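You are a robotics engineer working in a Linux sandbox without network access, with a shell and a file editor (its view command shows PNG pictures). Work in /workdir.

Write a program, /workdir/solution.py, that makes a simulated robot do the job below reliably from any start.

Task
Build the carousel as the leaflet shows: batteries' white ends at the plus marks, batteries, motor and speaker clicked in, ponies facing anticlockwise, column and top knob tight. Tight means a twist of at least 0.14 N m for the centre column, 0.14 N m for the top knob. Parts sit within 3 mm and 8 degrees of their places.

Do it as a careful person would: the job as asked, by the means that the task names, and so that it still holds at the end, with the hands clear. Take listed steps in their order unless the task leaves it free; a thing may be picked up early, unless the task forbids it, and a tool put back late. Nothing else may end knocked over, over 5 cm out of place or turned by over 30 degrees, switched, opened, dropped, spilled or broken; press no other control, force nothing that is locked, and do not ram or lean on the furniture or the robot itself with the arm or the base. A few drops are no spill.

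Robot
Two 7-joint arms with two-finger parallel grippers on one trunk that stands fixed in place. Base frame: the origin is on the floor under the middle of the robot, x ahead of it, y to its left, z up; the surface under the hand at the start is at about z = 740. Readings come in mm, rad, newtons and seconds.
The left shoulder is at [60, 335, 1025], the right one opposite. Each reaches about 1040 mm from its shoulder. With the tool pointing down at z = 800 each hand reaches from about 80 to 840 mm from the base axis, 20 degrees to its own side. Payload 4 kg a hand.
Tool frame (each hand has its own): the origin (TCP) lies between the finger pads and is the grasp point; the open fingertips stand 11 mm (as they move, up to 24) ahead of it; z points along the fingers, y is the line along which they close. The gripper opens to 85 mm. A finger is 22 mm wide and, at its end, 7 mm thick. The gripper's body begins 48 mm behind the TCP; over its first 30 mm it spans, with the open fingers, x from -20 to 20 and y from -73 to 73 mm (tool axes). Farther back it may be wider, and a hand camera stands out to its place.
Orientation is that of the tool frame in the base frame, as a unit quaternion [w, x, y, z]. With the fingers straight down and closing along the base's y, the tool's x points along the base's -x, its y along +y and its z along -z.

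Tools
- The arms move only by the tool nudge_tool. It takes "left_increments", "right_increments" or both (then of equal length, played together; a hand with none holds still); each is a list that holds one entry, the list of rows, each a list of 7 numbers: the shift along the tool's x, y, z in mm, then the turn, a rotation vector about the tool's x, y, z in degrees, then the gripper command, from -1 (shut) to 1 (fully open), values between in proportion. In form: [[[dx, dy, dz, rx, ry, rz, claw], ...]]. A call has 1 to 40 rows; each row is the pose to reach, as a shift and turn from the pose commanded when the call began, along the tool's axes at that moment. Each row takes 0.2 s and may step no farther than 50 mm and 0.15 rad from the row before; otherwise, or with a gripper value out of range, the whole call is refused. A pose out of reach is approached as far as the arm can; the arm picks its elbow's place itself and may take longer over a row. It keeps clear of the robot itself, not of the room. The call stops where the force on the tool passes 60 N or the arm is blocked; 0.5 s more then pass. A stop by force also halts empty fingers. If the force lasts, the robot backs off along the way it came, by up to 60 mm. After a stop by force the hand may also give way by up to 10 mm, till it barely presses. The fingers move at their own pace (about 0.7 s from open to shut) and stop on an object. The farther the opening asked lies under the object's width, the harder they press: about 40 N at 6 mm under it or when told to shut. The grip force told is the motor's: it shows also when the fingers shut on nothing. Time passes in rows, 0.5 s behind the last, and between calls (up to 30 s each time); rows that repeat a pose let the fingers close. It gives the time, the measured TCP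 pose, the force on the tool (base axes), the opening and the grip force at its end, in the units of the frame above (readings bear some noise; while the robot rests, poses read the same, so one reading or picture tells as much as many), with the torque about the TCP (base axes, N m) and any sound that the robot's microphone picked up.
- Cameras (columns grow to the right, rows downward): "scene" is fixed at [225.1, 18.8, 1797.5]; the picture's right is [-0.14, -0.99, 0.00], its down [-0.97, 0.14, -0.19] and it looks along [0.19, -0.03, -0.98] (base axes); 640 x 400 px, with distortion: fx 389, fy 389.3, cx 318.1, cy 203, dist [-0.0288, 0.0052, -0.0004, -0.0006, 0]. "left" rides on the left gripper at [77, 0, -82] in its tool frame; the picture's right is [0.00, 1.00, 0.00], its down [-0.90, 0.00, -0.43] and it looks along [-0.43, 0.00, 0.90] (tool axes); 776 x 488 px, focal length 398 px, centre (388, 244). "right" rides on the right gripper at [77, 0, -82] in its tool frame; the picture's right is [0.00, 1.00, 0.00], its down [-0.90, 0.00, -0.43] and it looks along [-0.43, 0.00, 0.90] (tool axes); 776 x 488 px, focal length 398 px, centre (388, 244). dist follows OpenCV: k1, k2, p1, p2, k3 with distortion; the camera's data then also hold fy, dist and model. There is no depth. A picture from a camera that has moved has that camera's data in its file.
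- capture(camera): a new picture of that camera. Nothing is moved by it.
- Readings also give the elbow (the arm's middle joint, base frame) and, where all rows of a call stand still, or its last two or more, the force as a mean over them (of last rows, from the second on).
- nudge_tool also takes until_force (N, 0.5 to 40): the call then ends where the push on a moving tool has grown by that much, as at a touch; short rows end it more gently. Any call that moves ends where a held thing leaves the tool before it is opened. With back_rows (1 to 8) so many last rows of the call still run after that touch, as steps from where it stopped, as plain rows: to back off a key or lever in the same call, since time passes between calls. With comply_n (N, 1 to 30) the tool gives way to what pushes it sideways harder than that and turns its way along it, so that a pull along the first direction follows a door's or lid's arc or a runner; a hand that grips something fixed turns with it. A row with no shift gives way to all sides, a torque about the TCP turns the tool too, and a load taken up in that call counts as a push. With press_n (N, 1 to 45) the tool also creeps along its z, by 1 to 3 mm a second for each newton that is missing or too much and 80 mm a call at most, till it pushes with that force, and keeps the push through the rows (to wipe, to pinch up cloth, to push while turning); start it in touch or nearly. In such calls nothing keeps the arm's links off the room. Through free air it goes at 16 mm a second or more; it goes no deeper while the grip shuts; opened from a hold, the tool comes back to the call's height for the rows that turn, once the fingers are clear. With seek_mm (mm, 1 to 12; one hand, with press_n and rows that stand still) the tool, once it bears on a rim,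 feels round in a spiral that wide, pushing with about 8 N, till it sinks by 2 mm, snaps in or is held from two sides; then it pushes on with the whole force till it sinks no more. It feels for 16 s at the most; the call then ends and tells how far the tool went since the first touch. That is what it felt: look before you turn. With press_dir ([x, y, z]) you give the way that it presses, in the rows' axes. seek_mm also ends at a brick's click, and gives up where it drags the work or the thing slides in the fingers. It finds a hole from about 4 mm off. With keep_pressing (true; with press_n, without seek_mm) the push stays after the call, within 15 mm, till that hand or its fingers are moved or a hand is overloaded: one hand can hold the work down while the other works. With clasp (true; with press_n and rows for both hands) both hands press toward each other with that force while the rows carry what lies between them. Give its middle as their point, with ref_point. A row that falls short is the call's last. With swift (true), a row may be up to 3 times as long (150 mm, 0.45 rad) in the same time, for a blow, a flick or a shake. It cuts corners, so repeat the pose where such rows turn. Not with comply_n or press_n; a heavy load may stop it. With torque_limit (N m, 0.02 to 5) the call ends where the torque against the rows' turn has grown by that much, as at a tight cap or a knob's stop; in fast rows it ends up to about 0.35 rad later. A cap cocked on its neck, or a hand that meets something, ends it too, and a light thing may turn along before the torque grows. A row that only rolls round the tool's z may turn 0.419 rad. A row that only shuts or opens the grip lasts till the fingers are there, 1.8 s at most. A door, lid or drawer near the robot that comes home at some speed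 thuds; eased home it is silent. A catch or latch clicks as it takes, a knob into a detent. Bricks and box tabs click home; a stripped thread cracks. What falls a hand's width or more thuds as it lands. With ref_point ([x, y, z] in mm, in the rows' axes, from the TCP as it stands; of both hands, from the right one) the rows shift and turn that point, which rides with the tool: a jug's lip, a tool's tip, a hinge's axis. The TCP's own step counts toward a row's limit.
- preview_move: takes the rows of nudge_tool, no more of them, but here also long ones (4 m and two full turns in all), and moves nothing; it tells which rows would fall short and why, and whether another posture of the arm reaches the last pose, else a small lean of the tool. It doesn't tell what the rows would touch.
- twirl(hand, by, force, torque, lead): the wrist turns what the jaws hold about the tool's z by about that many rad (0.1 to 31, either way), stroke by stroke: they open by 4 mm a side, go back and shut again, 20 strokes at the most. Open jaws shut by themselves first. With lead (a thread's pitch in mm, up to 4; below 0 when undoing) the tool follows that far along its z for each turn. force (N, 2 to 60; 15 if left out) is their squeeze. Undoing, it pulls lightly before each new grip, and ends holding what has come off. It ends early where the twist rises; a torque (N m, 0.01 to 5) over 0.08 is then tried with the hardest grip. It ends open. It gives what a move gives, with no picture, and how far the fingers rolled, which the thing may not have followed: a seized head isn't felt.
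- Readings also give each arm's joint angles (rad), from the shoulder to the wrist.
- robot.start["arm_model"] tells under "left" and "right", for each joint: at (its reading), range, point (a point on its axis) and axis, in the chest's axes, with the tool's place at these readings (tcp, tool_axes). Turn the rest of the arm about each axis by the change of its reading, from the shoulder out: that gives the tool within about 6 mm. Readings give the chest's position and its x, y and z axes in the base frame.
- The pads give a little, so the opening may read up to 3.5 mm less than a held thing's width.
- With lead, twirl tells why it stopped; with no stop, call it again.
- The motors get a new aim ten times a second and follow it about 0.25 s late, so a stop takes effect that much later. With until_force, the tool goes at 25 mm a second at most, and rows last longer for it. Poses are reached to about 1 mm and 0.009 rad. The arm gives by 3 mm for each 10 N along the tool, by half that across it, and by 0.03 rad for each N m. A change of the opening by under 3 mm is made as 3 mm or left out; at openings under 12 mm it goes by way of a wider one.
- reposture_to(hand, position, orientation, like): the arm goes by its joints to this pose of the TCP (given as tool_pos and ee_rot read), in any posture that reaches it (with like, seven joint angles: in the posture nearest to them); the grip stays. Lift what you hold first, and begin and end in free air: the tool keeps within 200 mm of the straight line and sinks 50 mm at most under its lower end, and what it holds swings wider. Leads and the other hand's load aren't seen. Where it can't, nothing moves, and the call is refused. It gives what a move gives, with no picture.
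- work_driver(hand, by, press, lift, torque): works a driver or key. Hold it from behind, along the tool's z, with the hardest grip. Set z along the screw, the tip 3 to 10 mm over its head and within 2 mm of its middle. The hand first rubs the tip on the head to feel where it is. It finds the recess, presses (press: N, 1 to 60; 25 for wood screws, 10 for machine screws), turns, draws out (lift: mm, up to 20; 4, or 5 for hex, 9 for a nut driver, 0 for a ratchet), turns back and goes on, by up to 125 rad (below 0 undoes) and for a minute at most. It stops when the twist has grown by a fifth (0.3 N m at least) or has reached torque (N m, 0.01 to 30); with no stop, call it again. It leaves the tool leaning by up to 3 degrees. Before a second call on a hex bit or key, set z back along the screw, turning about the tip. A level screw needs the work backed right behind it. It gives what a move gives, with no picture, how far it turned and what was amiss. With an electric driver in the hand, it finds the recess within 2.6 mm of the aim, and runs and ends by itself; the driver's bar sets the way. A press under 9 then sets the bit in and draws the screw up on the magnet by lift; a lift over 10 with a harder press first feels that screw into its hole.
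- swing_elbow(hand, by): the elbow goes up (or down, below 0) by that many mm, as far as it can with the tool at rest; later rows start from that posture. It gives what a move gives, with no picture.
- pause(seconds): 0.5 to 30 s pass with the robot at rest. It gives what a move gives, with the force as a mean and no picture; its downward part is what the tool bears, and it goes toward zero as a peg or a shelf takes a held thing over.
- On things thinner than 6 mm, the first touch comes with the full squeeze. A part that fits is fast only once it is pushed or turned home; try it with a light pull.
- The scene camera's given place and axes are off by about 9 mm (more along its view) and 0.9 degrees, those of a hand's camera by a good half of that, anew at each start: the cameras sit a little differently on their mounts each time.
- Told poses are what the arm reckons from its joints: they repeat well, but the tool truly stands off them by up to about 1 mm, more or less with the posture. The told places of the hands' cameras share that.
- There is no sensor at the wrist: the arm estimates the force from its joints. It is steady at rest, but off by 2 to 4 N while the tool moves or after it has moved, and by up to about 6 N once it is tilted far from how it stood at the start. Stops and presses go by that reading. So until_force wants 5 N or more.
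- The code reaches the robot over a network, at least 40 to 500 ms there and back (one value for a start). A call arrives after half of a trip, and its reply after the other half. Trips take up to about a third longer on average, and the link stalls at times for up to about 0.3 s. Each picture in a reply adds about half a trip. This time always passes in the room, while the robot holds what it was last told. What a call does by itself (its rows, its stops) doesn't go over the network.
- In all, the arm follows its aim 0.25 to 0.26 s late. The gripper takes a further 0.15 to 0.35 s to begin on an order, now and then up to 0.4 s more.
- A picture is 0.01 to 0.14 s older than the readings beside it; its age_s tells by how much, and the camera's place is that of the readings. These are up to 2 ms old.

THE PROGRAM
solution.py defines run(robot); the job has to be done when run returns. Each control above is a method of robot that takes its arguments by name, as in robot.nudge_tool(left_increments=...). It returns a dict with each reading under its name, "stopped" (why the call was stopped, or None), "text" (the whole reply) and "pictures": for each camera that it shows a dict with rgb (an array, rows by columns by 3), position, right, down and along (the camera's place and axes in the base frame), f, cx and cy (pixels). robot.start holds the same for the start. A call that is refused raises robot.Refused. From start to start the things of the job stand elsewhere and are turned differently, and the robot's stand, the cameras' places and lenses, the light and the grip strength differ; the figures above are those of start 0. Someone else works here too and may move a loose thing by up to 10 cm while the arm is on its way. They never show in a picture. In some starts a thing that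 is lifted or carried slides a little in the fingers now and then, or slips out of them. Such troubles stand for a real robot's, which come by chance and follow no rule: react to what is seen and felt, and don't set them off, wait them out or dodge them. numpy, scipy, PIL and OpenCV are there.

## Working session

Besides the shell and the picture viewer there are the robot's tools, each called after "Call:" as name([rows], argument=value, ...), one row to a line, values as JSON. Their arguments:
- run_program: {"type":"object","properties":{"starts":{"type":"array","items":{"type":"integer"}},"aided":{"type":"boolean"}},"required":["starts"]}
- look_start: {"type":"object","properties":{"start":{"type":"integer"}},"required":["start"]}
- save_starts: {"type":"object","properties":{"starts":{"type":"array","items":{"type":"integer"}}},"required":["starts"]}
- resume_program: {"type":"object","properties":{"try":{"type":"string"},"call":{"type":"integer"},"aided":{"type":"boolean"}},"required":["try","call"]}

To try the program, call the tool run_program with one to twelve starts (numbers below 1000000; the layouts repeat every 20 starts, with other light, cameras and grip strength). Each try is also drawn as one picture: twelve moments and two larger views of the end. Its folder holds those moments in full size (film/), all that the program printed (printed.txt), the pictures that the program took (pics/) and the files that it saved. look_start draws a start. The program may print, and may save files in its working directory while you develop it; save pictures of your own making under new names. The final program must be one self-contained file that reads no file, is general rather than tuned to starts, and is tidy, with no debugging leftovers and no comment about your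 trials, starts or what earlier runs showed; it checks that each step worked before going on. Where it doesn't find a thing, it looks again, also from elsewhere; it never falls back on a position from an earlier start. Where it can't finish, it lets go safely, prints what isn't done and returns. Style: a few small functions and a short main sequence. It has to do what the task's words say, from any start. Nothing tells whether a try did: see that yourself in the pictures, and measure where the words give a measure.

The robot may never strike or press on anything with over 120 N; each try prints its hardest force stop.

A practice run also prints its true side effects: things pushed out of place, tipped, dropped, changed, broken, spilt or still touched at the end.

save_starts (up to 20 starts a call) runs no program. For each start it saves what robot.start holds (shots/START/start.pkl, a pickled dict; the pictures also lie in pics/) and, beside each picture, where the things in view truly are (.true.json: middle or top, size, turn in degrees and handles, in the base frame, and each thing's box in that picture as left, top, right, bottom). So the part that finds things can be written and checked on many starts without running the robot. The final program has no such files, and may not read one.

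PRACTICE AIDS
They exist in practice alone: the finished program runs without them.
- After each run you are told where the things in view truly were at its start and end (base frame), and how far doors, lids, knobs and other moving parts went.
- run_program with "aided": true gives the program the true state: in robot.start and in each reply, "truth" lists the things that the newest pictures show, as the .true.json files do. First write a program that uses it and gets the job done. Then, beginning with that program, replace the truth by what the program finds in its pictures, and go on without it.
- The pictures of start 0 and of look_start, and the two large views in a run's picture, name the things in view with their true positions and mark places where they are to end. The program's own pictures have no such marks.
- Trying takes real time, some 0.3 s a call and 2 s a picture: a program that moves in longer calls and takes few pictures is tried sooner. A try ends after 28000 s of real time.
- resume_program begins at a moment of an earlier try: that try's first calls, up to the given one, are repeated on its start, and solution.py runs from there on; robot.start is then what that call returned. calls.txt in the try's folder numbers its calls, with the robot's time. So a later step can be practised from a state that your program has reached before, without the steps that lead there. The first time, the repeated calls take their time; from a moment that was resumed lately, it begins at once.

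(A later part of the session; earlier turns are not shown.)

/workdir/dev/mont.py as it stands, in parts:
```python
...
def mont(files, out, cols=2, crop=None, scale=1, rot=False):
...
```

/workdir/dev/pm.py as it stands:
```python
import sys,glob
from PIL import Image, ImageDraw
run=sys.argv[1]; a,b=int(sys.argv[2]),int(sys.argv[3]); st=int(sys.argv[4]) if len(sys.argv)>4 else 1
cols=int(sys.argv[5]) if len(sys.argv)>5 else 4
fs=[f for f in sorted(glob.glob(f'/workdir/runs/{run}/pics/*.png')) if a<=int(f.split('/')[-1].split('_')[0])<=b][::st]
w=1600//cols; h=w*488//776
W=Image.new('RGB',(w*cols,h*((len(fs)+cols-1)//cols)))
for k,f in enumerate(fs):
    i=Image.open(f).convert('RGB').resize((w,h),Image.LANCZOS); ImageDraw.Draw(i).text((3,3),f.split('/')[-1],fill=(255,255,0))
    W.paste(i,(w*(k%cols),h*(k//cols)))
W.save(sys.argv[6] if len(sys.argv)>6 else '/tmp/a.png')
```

View /tmp/a.png

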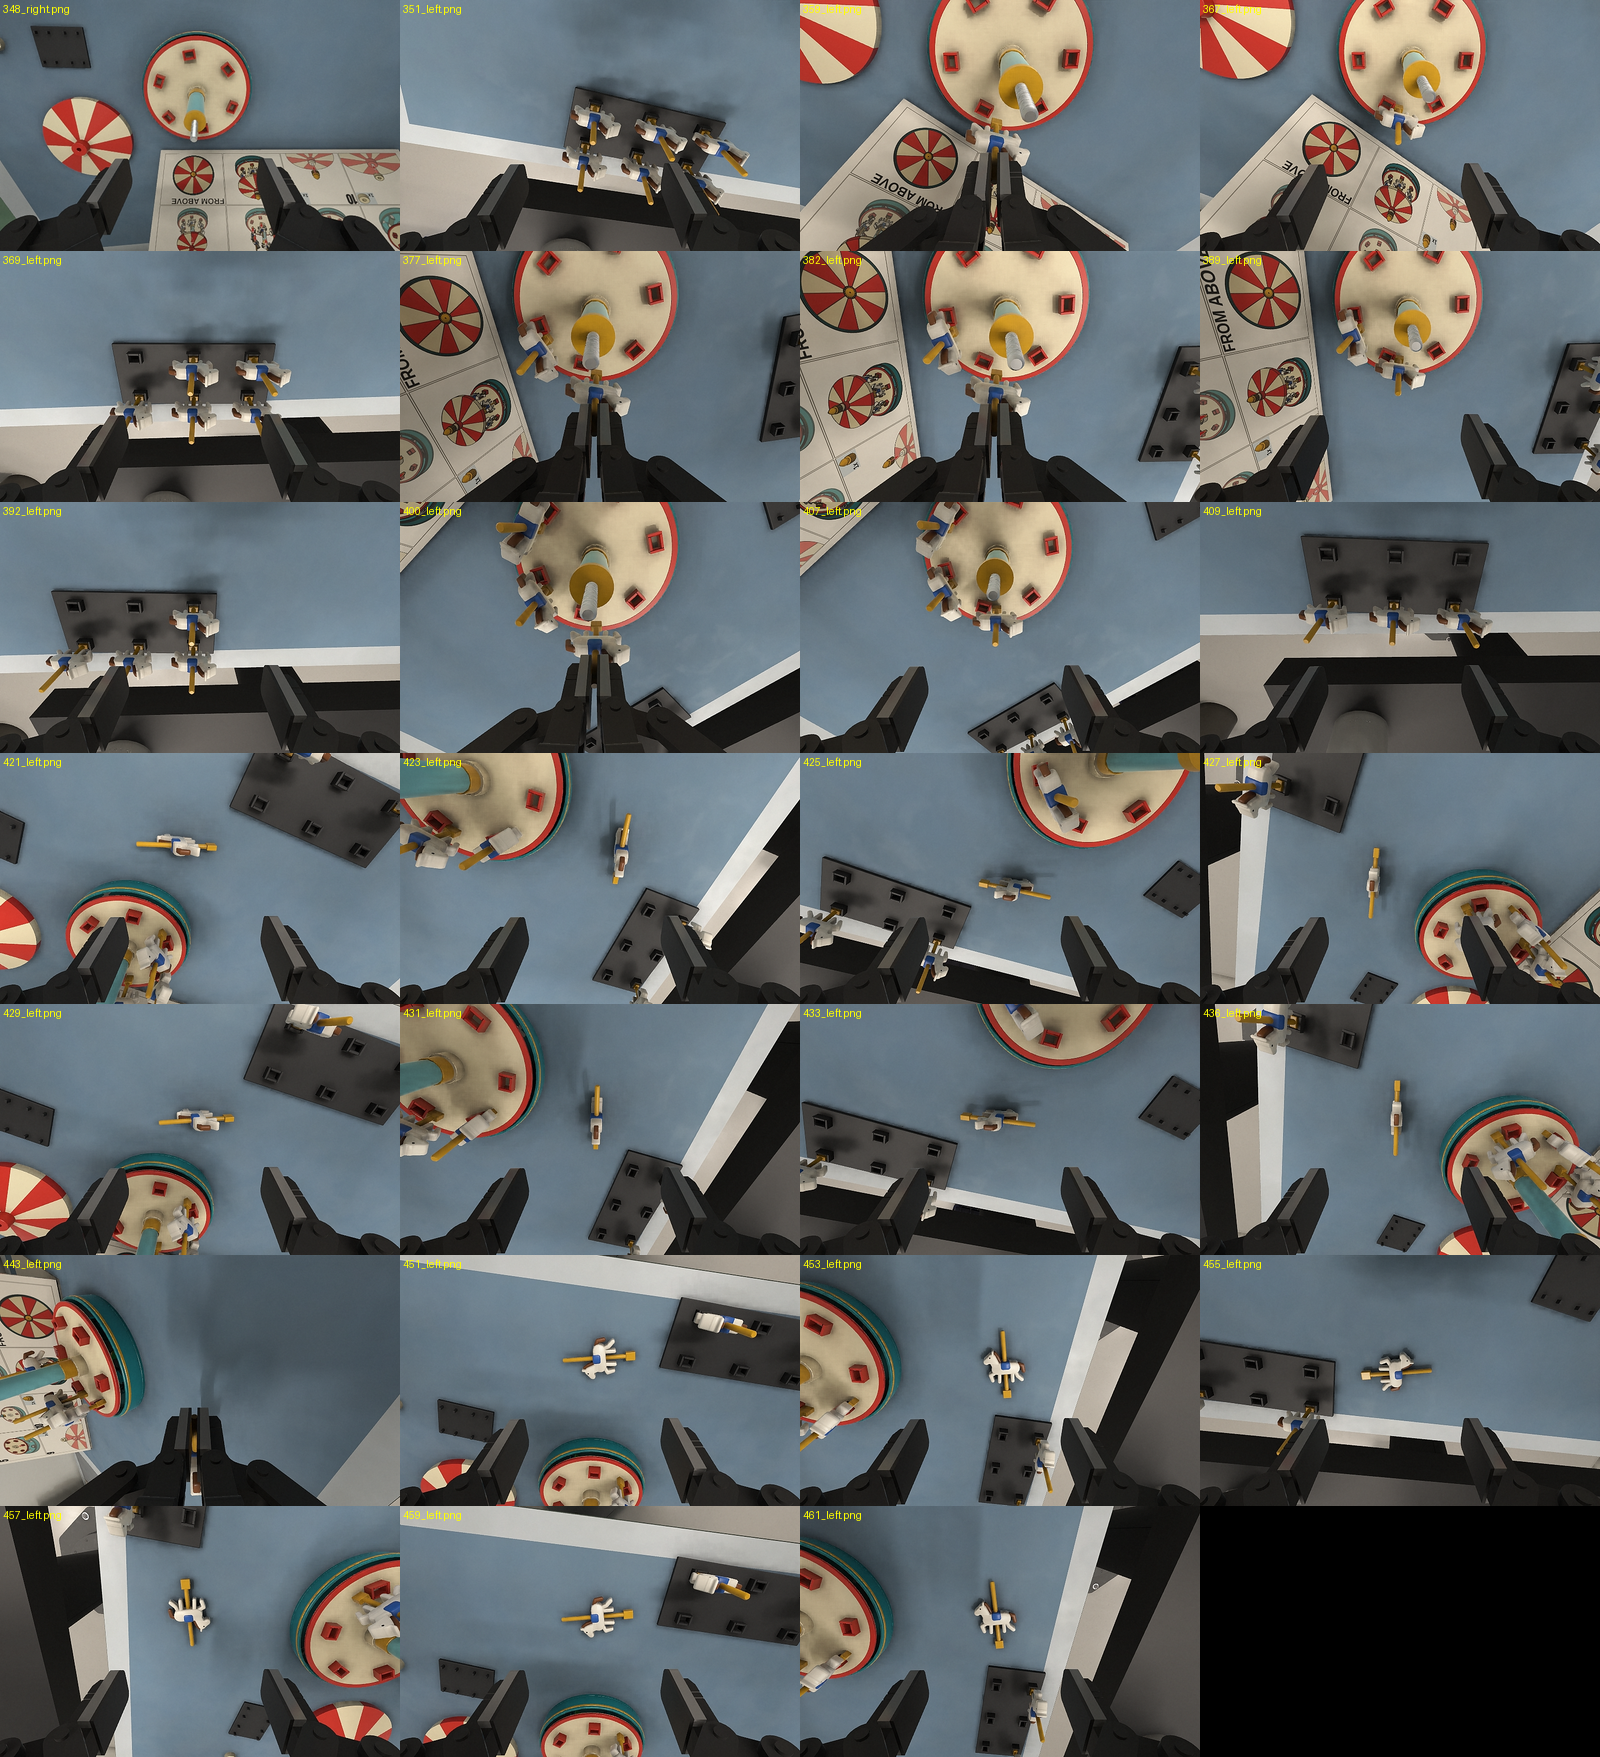

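```bash
cd /workdir/dev; python pm.py 049_start213 464 575 1 4 /tmp/a.png;  python pm.py 049_start213 577 690 1 4 /tmp/b.png; python pm.py 049_start213 693 810 1 4 /tmp/c.png
```

```text
(no output)
```

View /tmp/a.png

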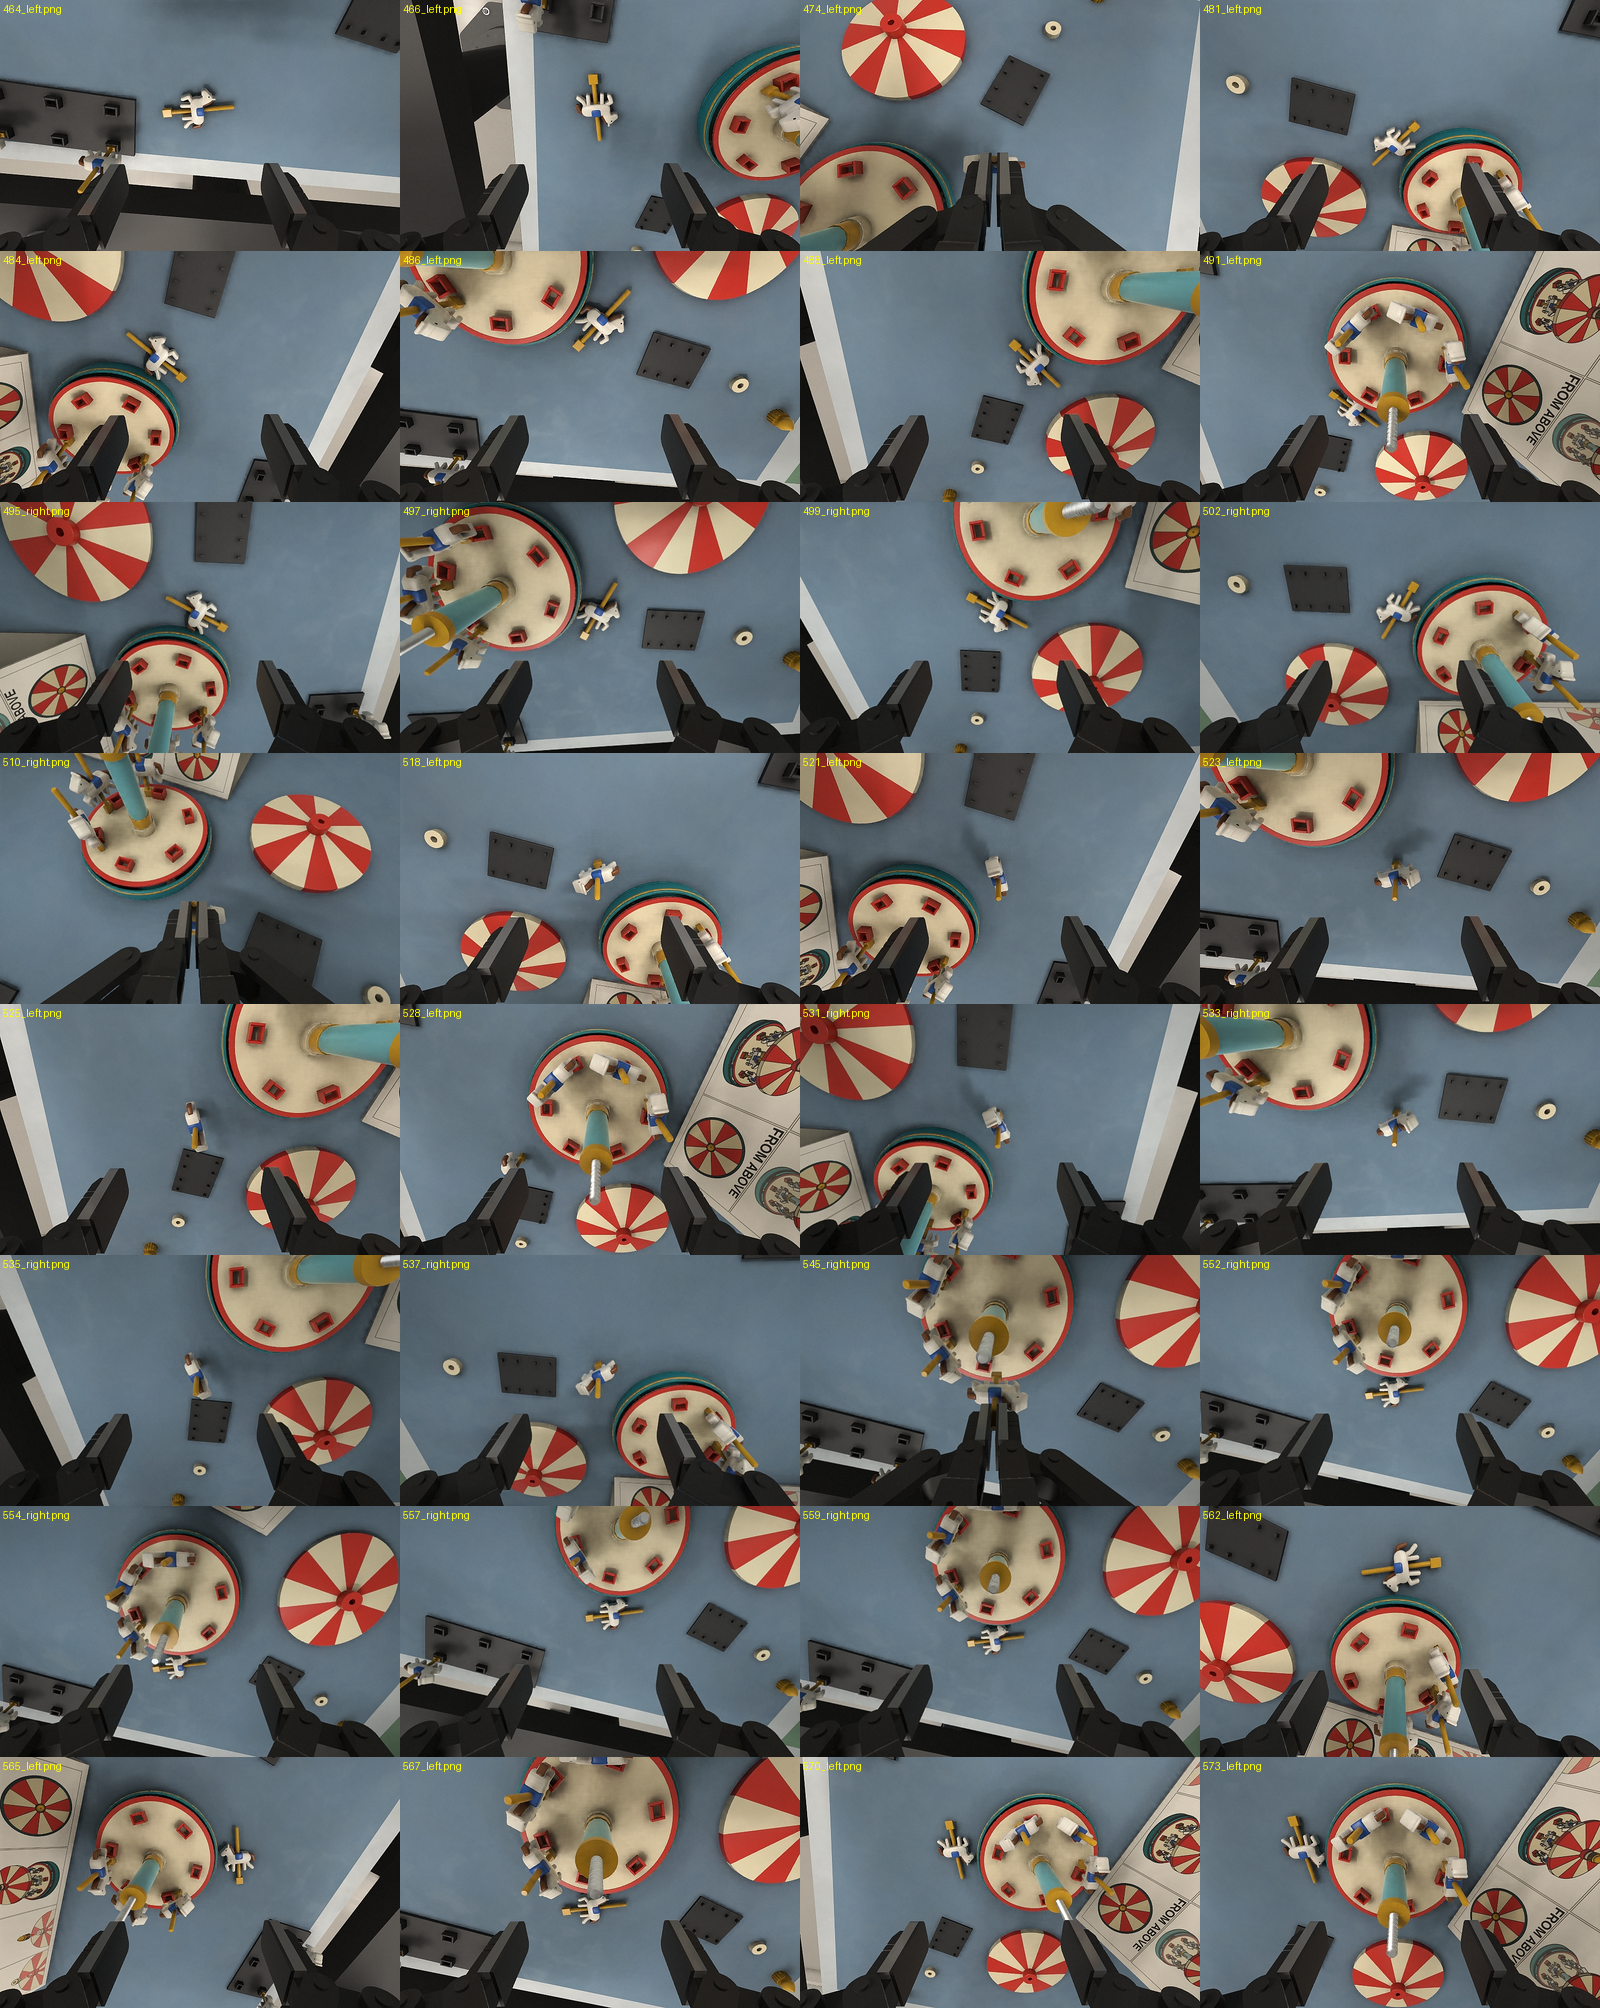

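View /tmp/b.png

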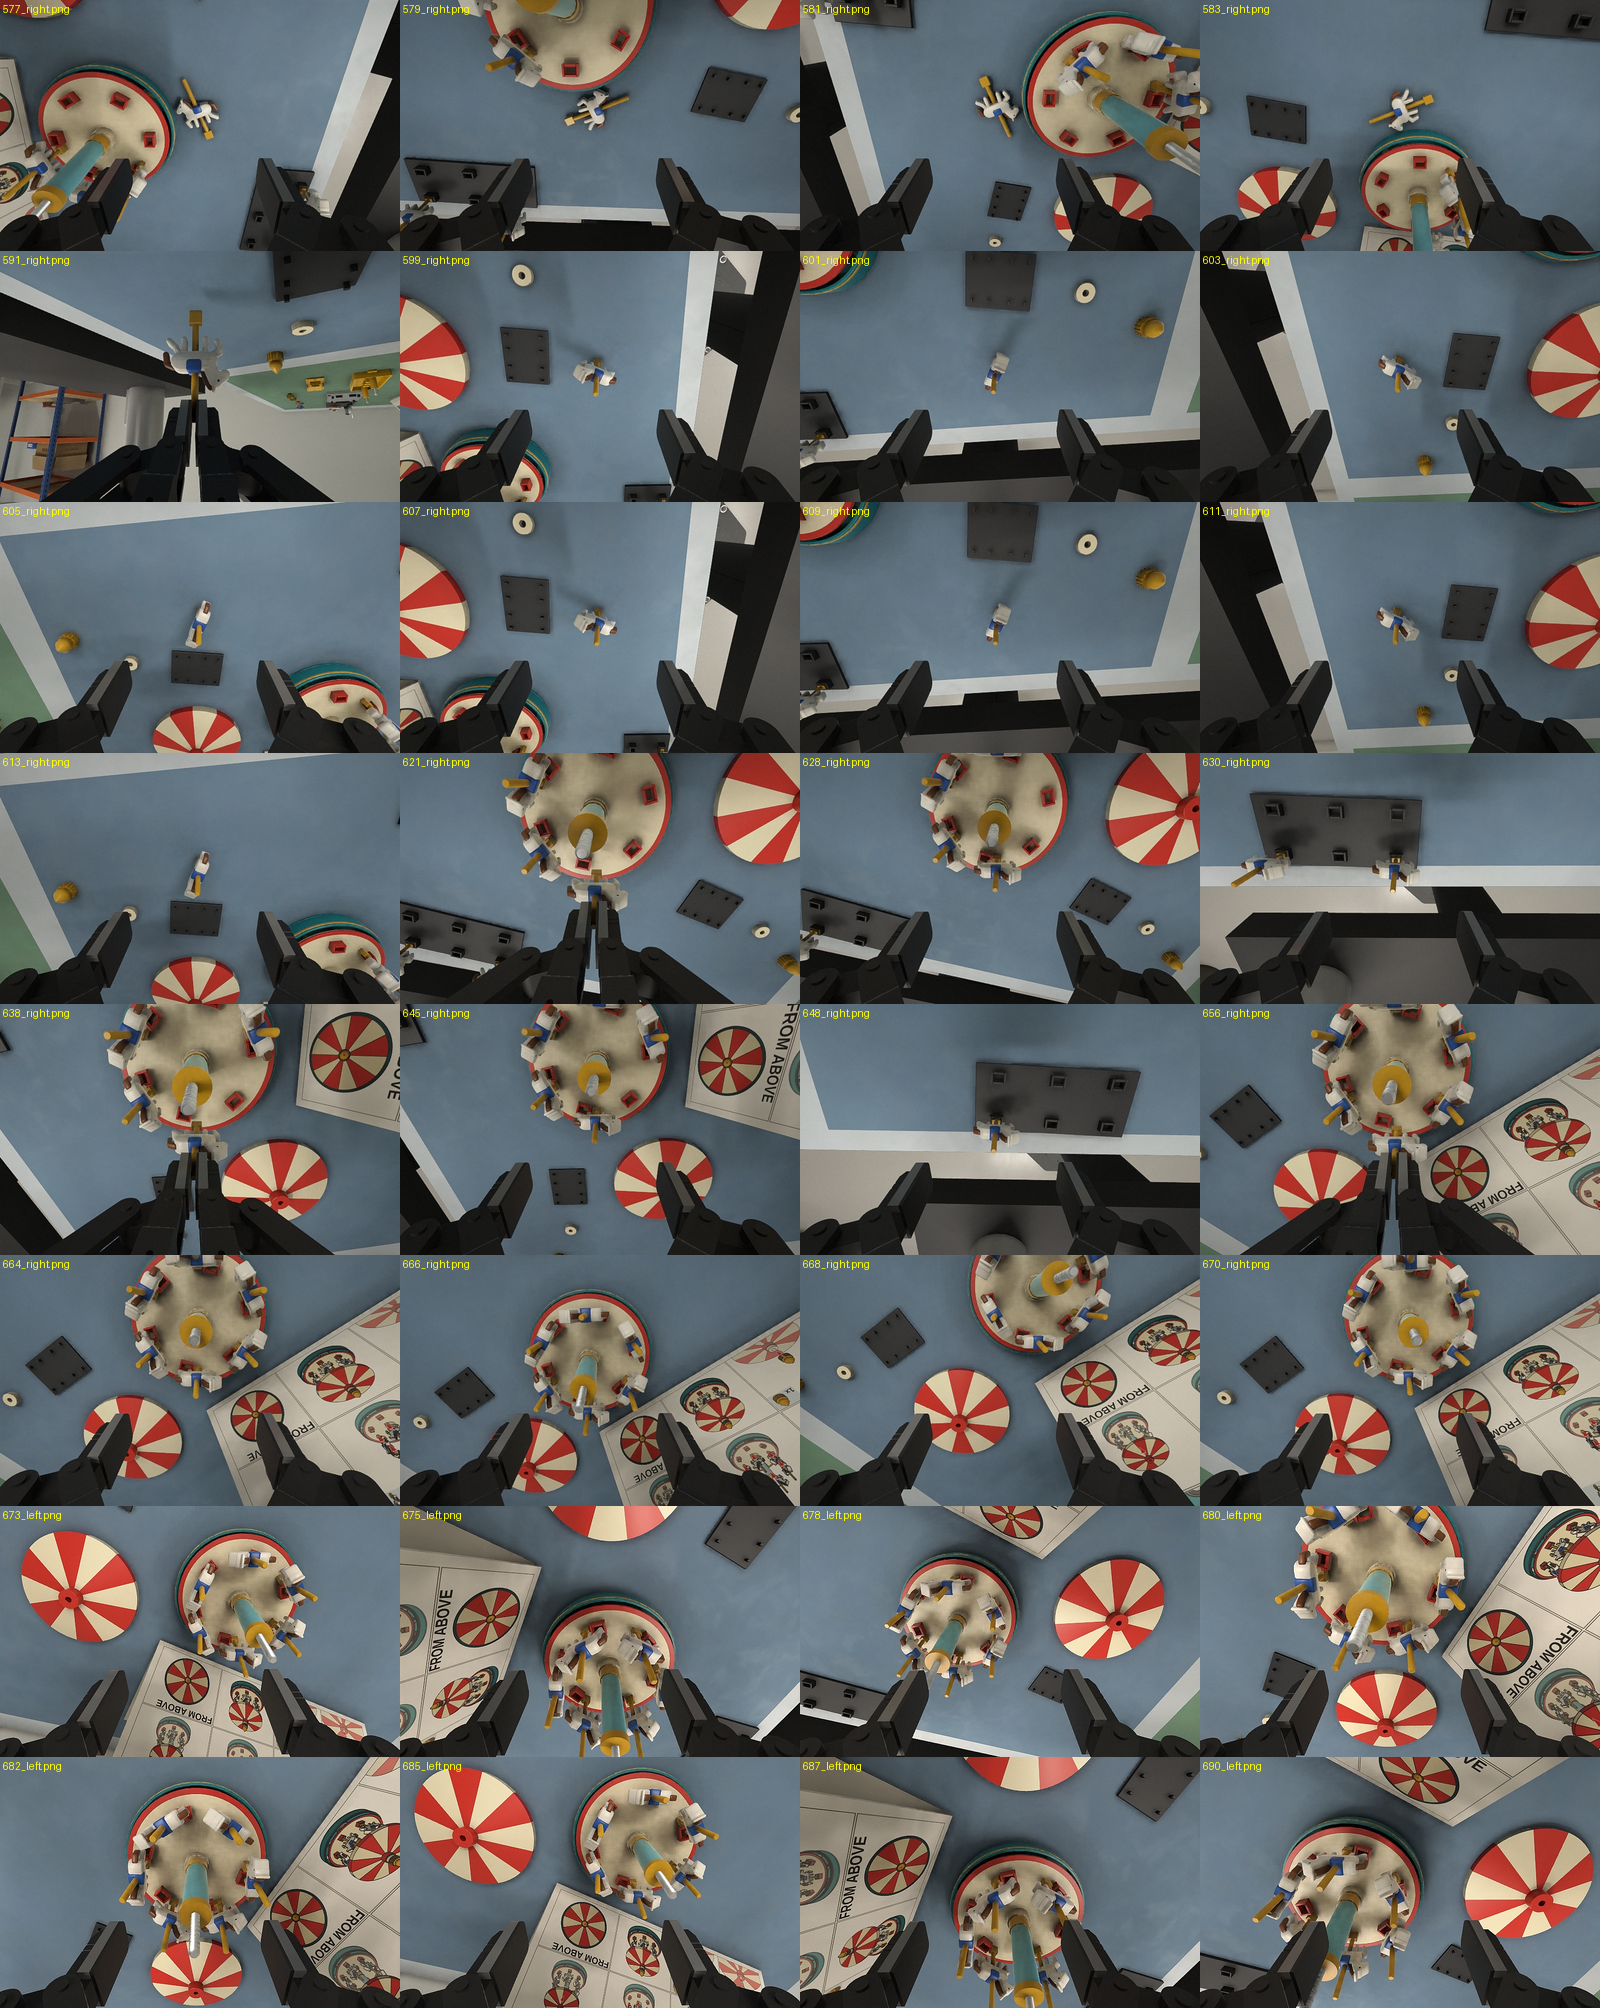

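View /tmp/c.png

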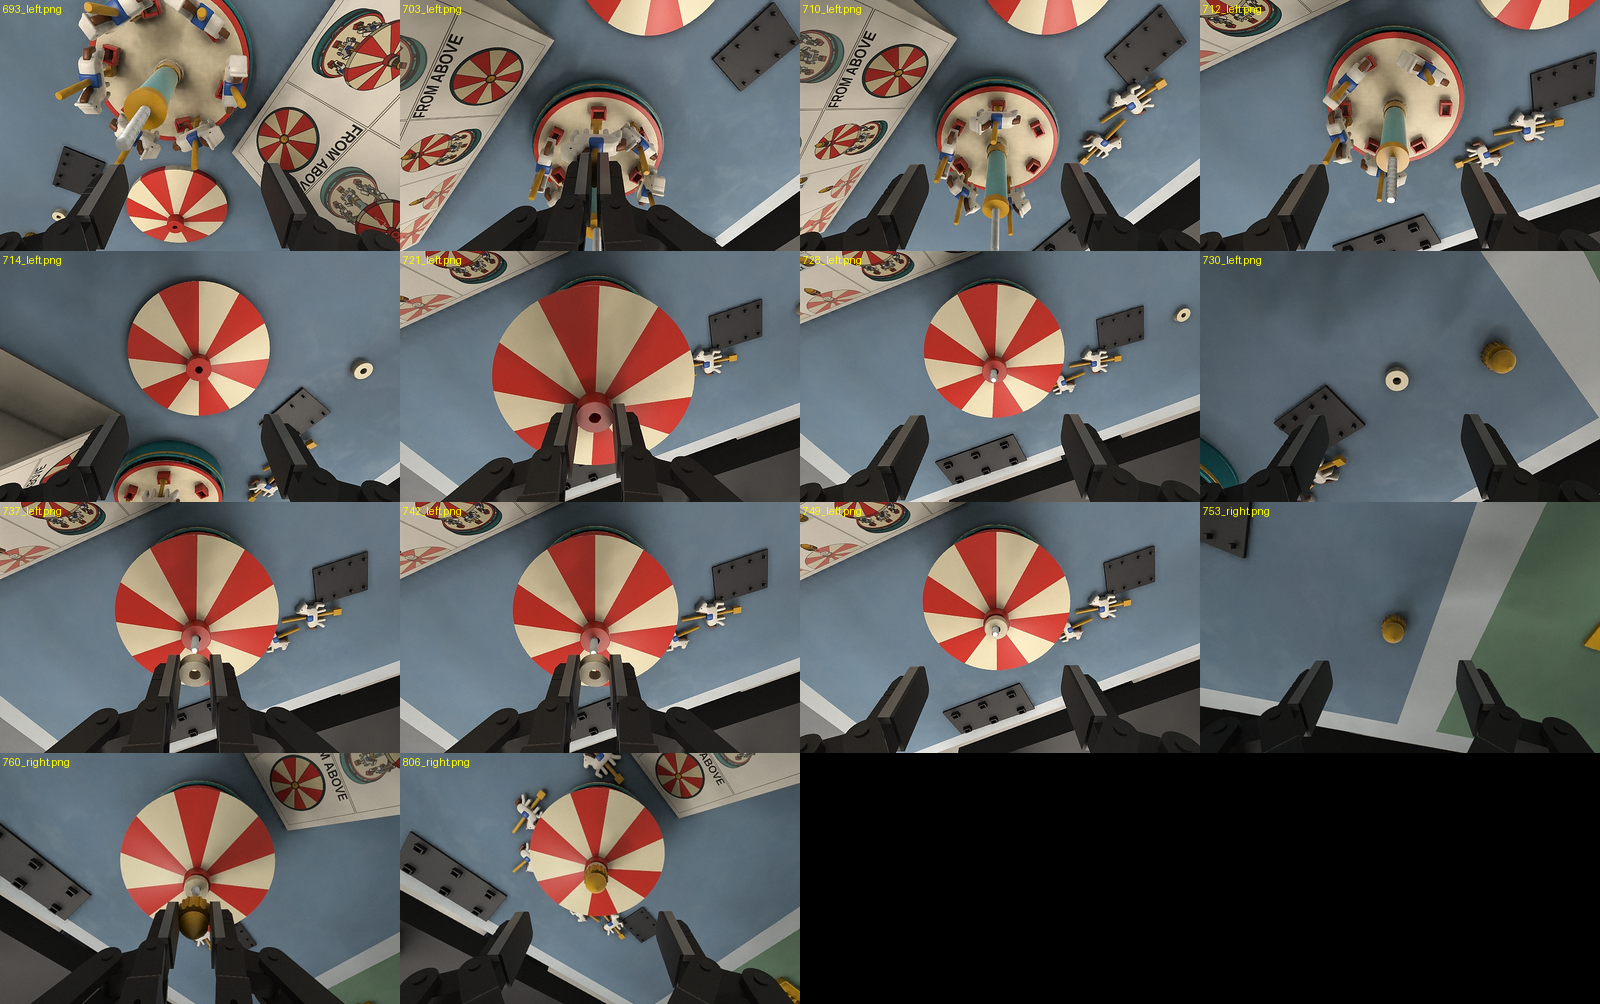

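```bash
cd /workdir/dev; python - <<'E'
from mont import mont
d='/workdir/runs/049_start213/pics/'
mont([d+f for f in ('359_left.png','367_left.png','400_left.png','407_left.png','638_right.png','680_left.png')],'/tmp/a.png',3,(150,0,600,400),1.2)
E
cat replay.py | head -60; cat src/z_shim.py
```

```text
# replay.py run : runs solution.py against the logged replies of a run
from rl import *
import sys, resource, time, cProfile, pstats
os.makedirs('/tmp/fake',exist_ok=True); os.chdir('/tmp/fake')
exec(compile(open(sys.argv[2] if len(sys.argv)>2 else '/workdir/solution.py').read(),'sol','exec'))
L=rlog(sys.argv[1])
class Replay:
    class Refused(Exception): pass
    def __init__(s): s.start=L[0][2]; s.i=0
    def __getattr__(s,name):
        def call(**kw):
            s.i+=1; n,k,r=L[s.i]; assert n==name,(s.i,n,name)
            return dict(r,pictures={c:dict(p,rgb=rgb(p)) for c,p in r['pictures'].items()}) if n=='capture' else r
        return call
pr=cProfile.Profile(); pr.enable()
try: run(Replay())
except (AssertionError,IndexError) as e: _print('diverged',e)
pr.disable(); pstats.Stats(pr).sort_stats('cumtime').print_stats(32); _print(resource.getrusage(0).ru_maxrss/1e3,'MB')


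# ---- practice shim ----
import pickle as _pickle, traceback as _tb
np.set_printoptions(precision=2, suppress=True, linewidth=200)
_N = [0]; _NOTES = []
def note(*a, view=None, kind=None, T=None):
    text = f'{_N[0]:4d} ' + ' '.join(f'{x:.2f}' if isinstance(x, (float, np.floating)) else str(x) for x in a)
    if not _NOTES: _NOTES.extend([open('notes.txt', 'w'), open('notes.pkl', 'wb')])
    _NOTES[0].write(text + '\n'); _NOTES[0].flush()
    if view is not None:
        _pickle.dump((text, view.n, view.arm.mount, view.arm.mat, view.arm.width, kind.name, T), _NOTES[1]); _NOTES[1].flush()
_print = print
def print(*a):
    note('PRINT', *a); _print(_N[0], *a)
_vinit = View.__init__
def _vi(s, *a):
    _vinit(s, *a); s.n = _N[0]
View.__init__ = _vi
def debug_hold(arm):
    arm.look()
class _Log:
    def __init__(s, robot):
        s.r = robot; s.Refused = robot.Refused; s.start = robot.start; s.f = open('log.pkl', 'wb')
        s.put('start', {}, robot.start)
    def put(s, name, kw, r):
        if isinstance(r, dict):
            r = dict(r); r['pictures'] = {c: {k: v for k, v in p.items() if k != 'rgb'} for c, p in (r.get('pictures') or {}).items()}
            for l in r['text'].split('\n'):
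                if l and not l.startswith(('t:', 'left_', 'right_', 'chest', 'taken')) and 'allow a turn' not in l and 'as much as was asked' not in l: note('   >', l[:230])
        _pickle.dump((name, kw, r), s.f); s.f.flush()
    def __getattr__(s, name):
        def call(**kw):
            _N[0] += 1
            try: r = getattr(s.r, name)(**kw)
            except s.Refused as e:
                s.put(name, kw, str(e)); raise
            s.put(name, kw, r); return r
        return call
_run = run
def run(robot):
    try: _run(_Log(robot))
    except Trouble as e: print('TROUBLE', e)
```

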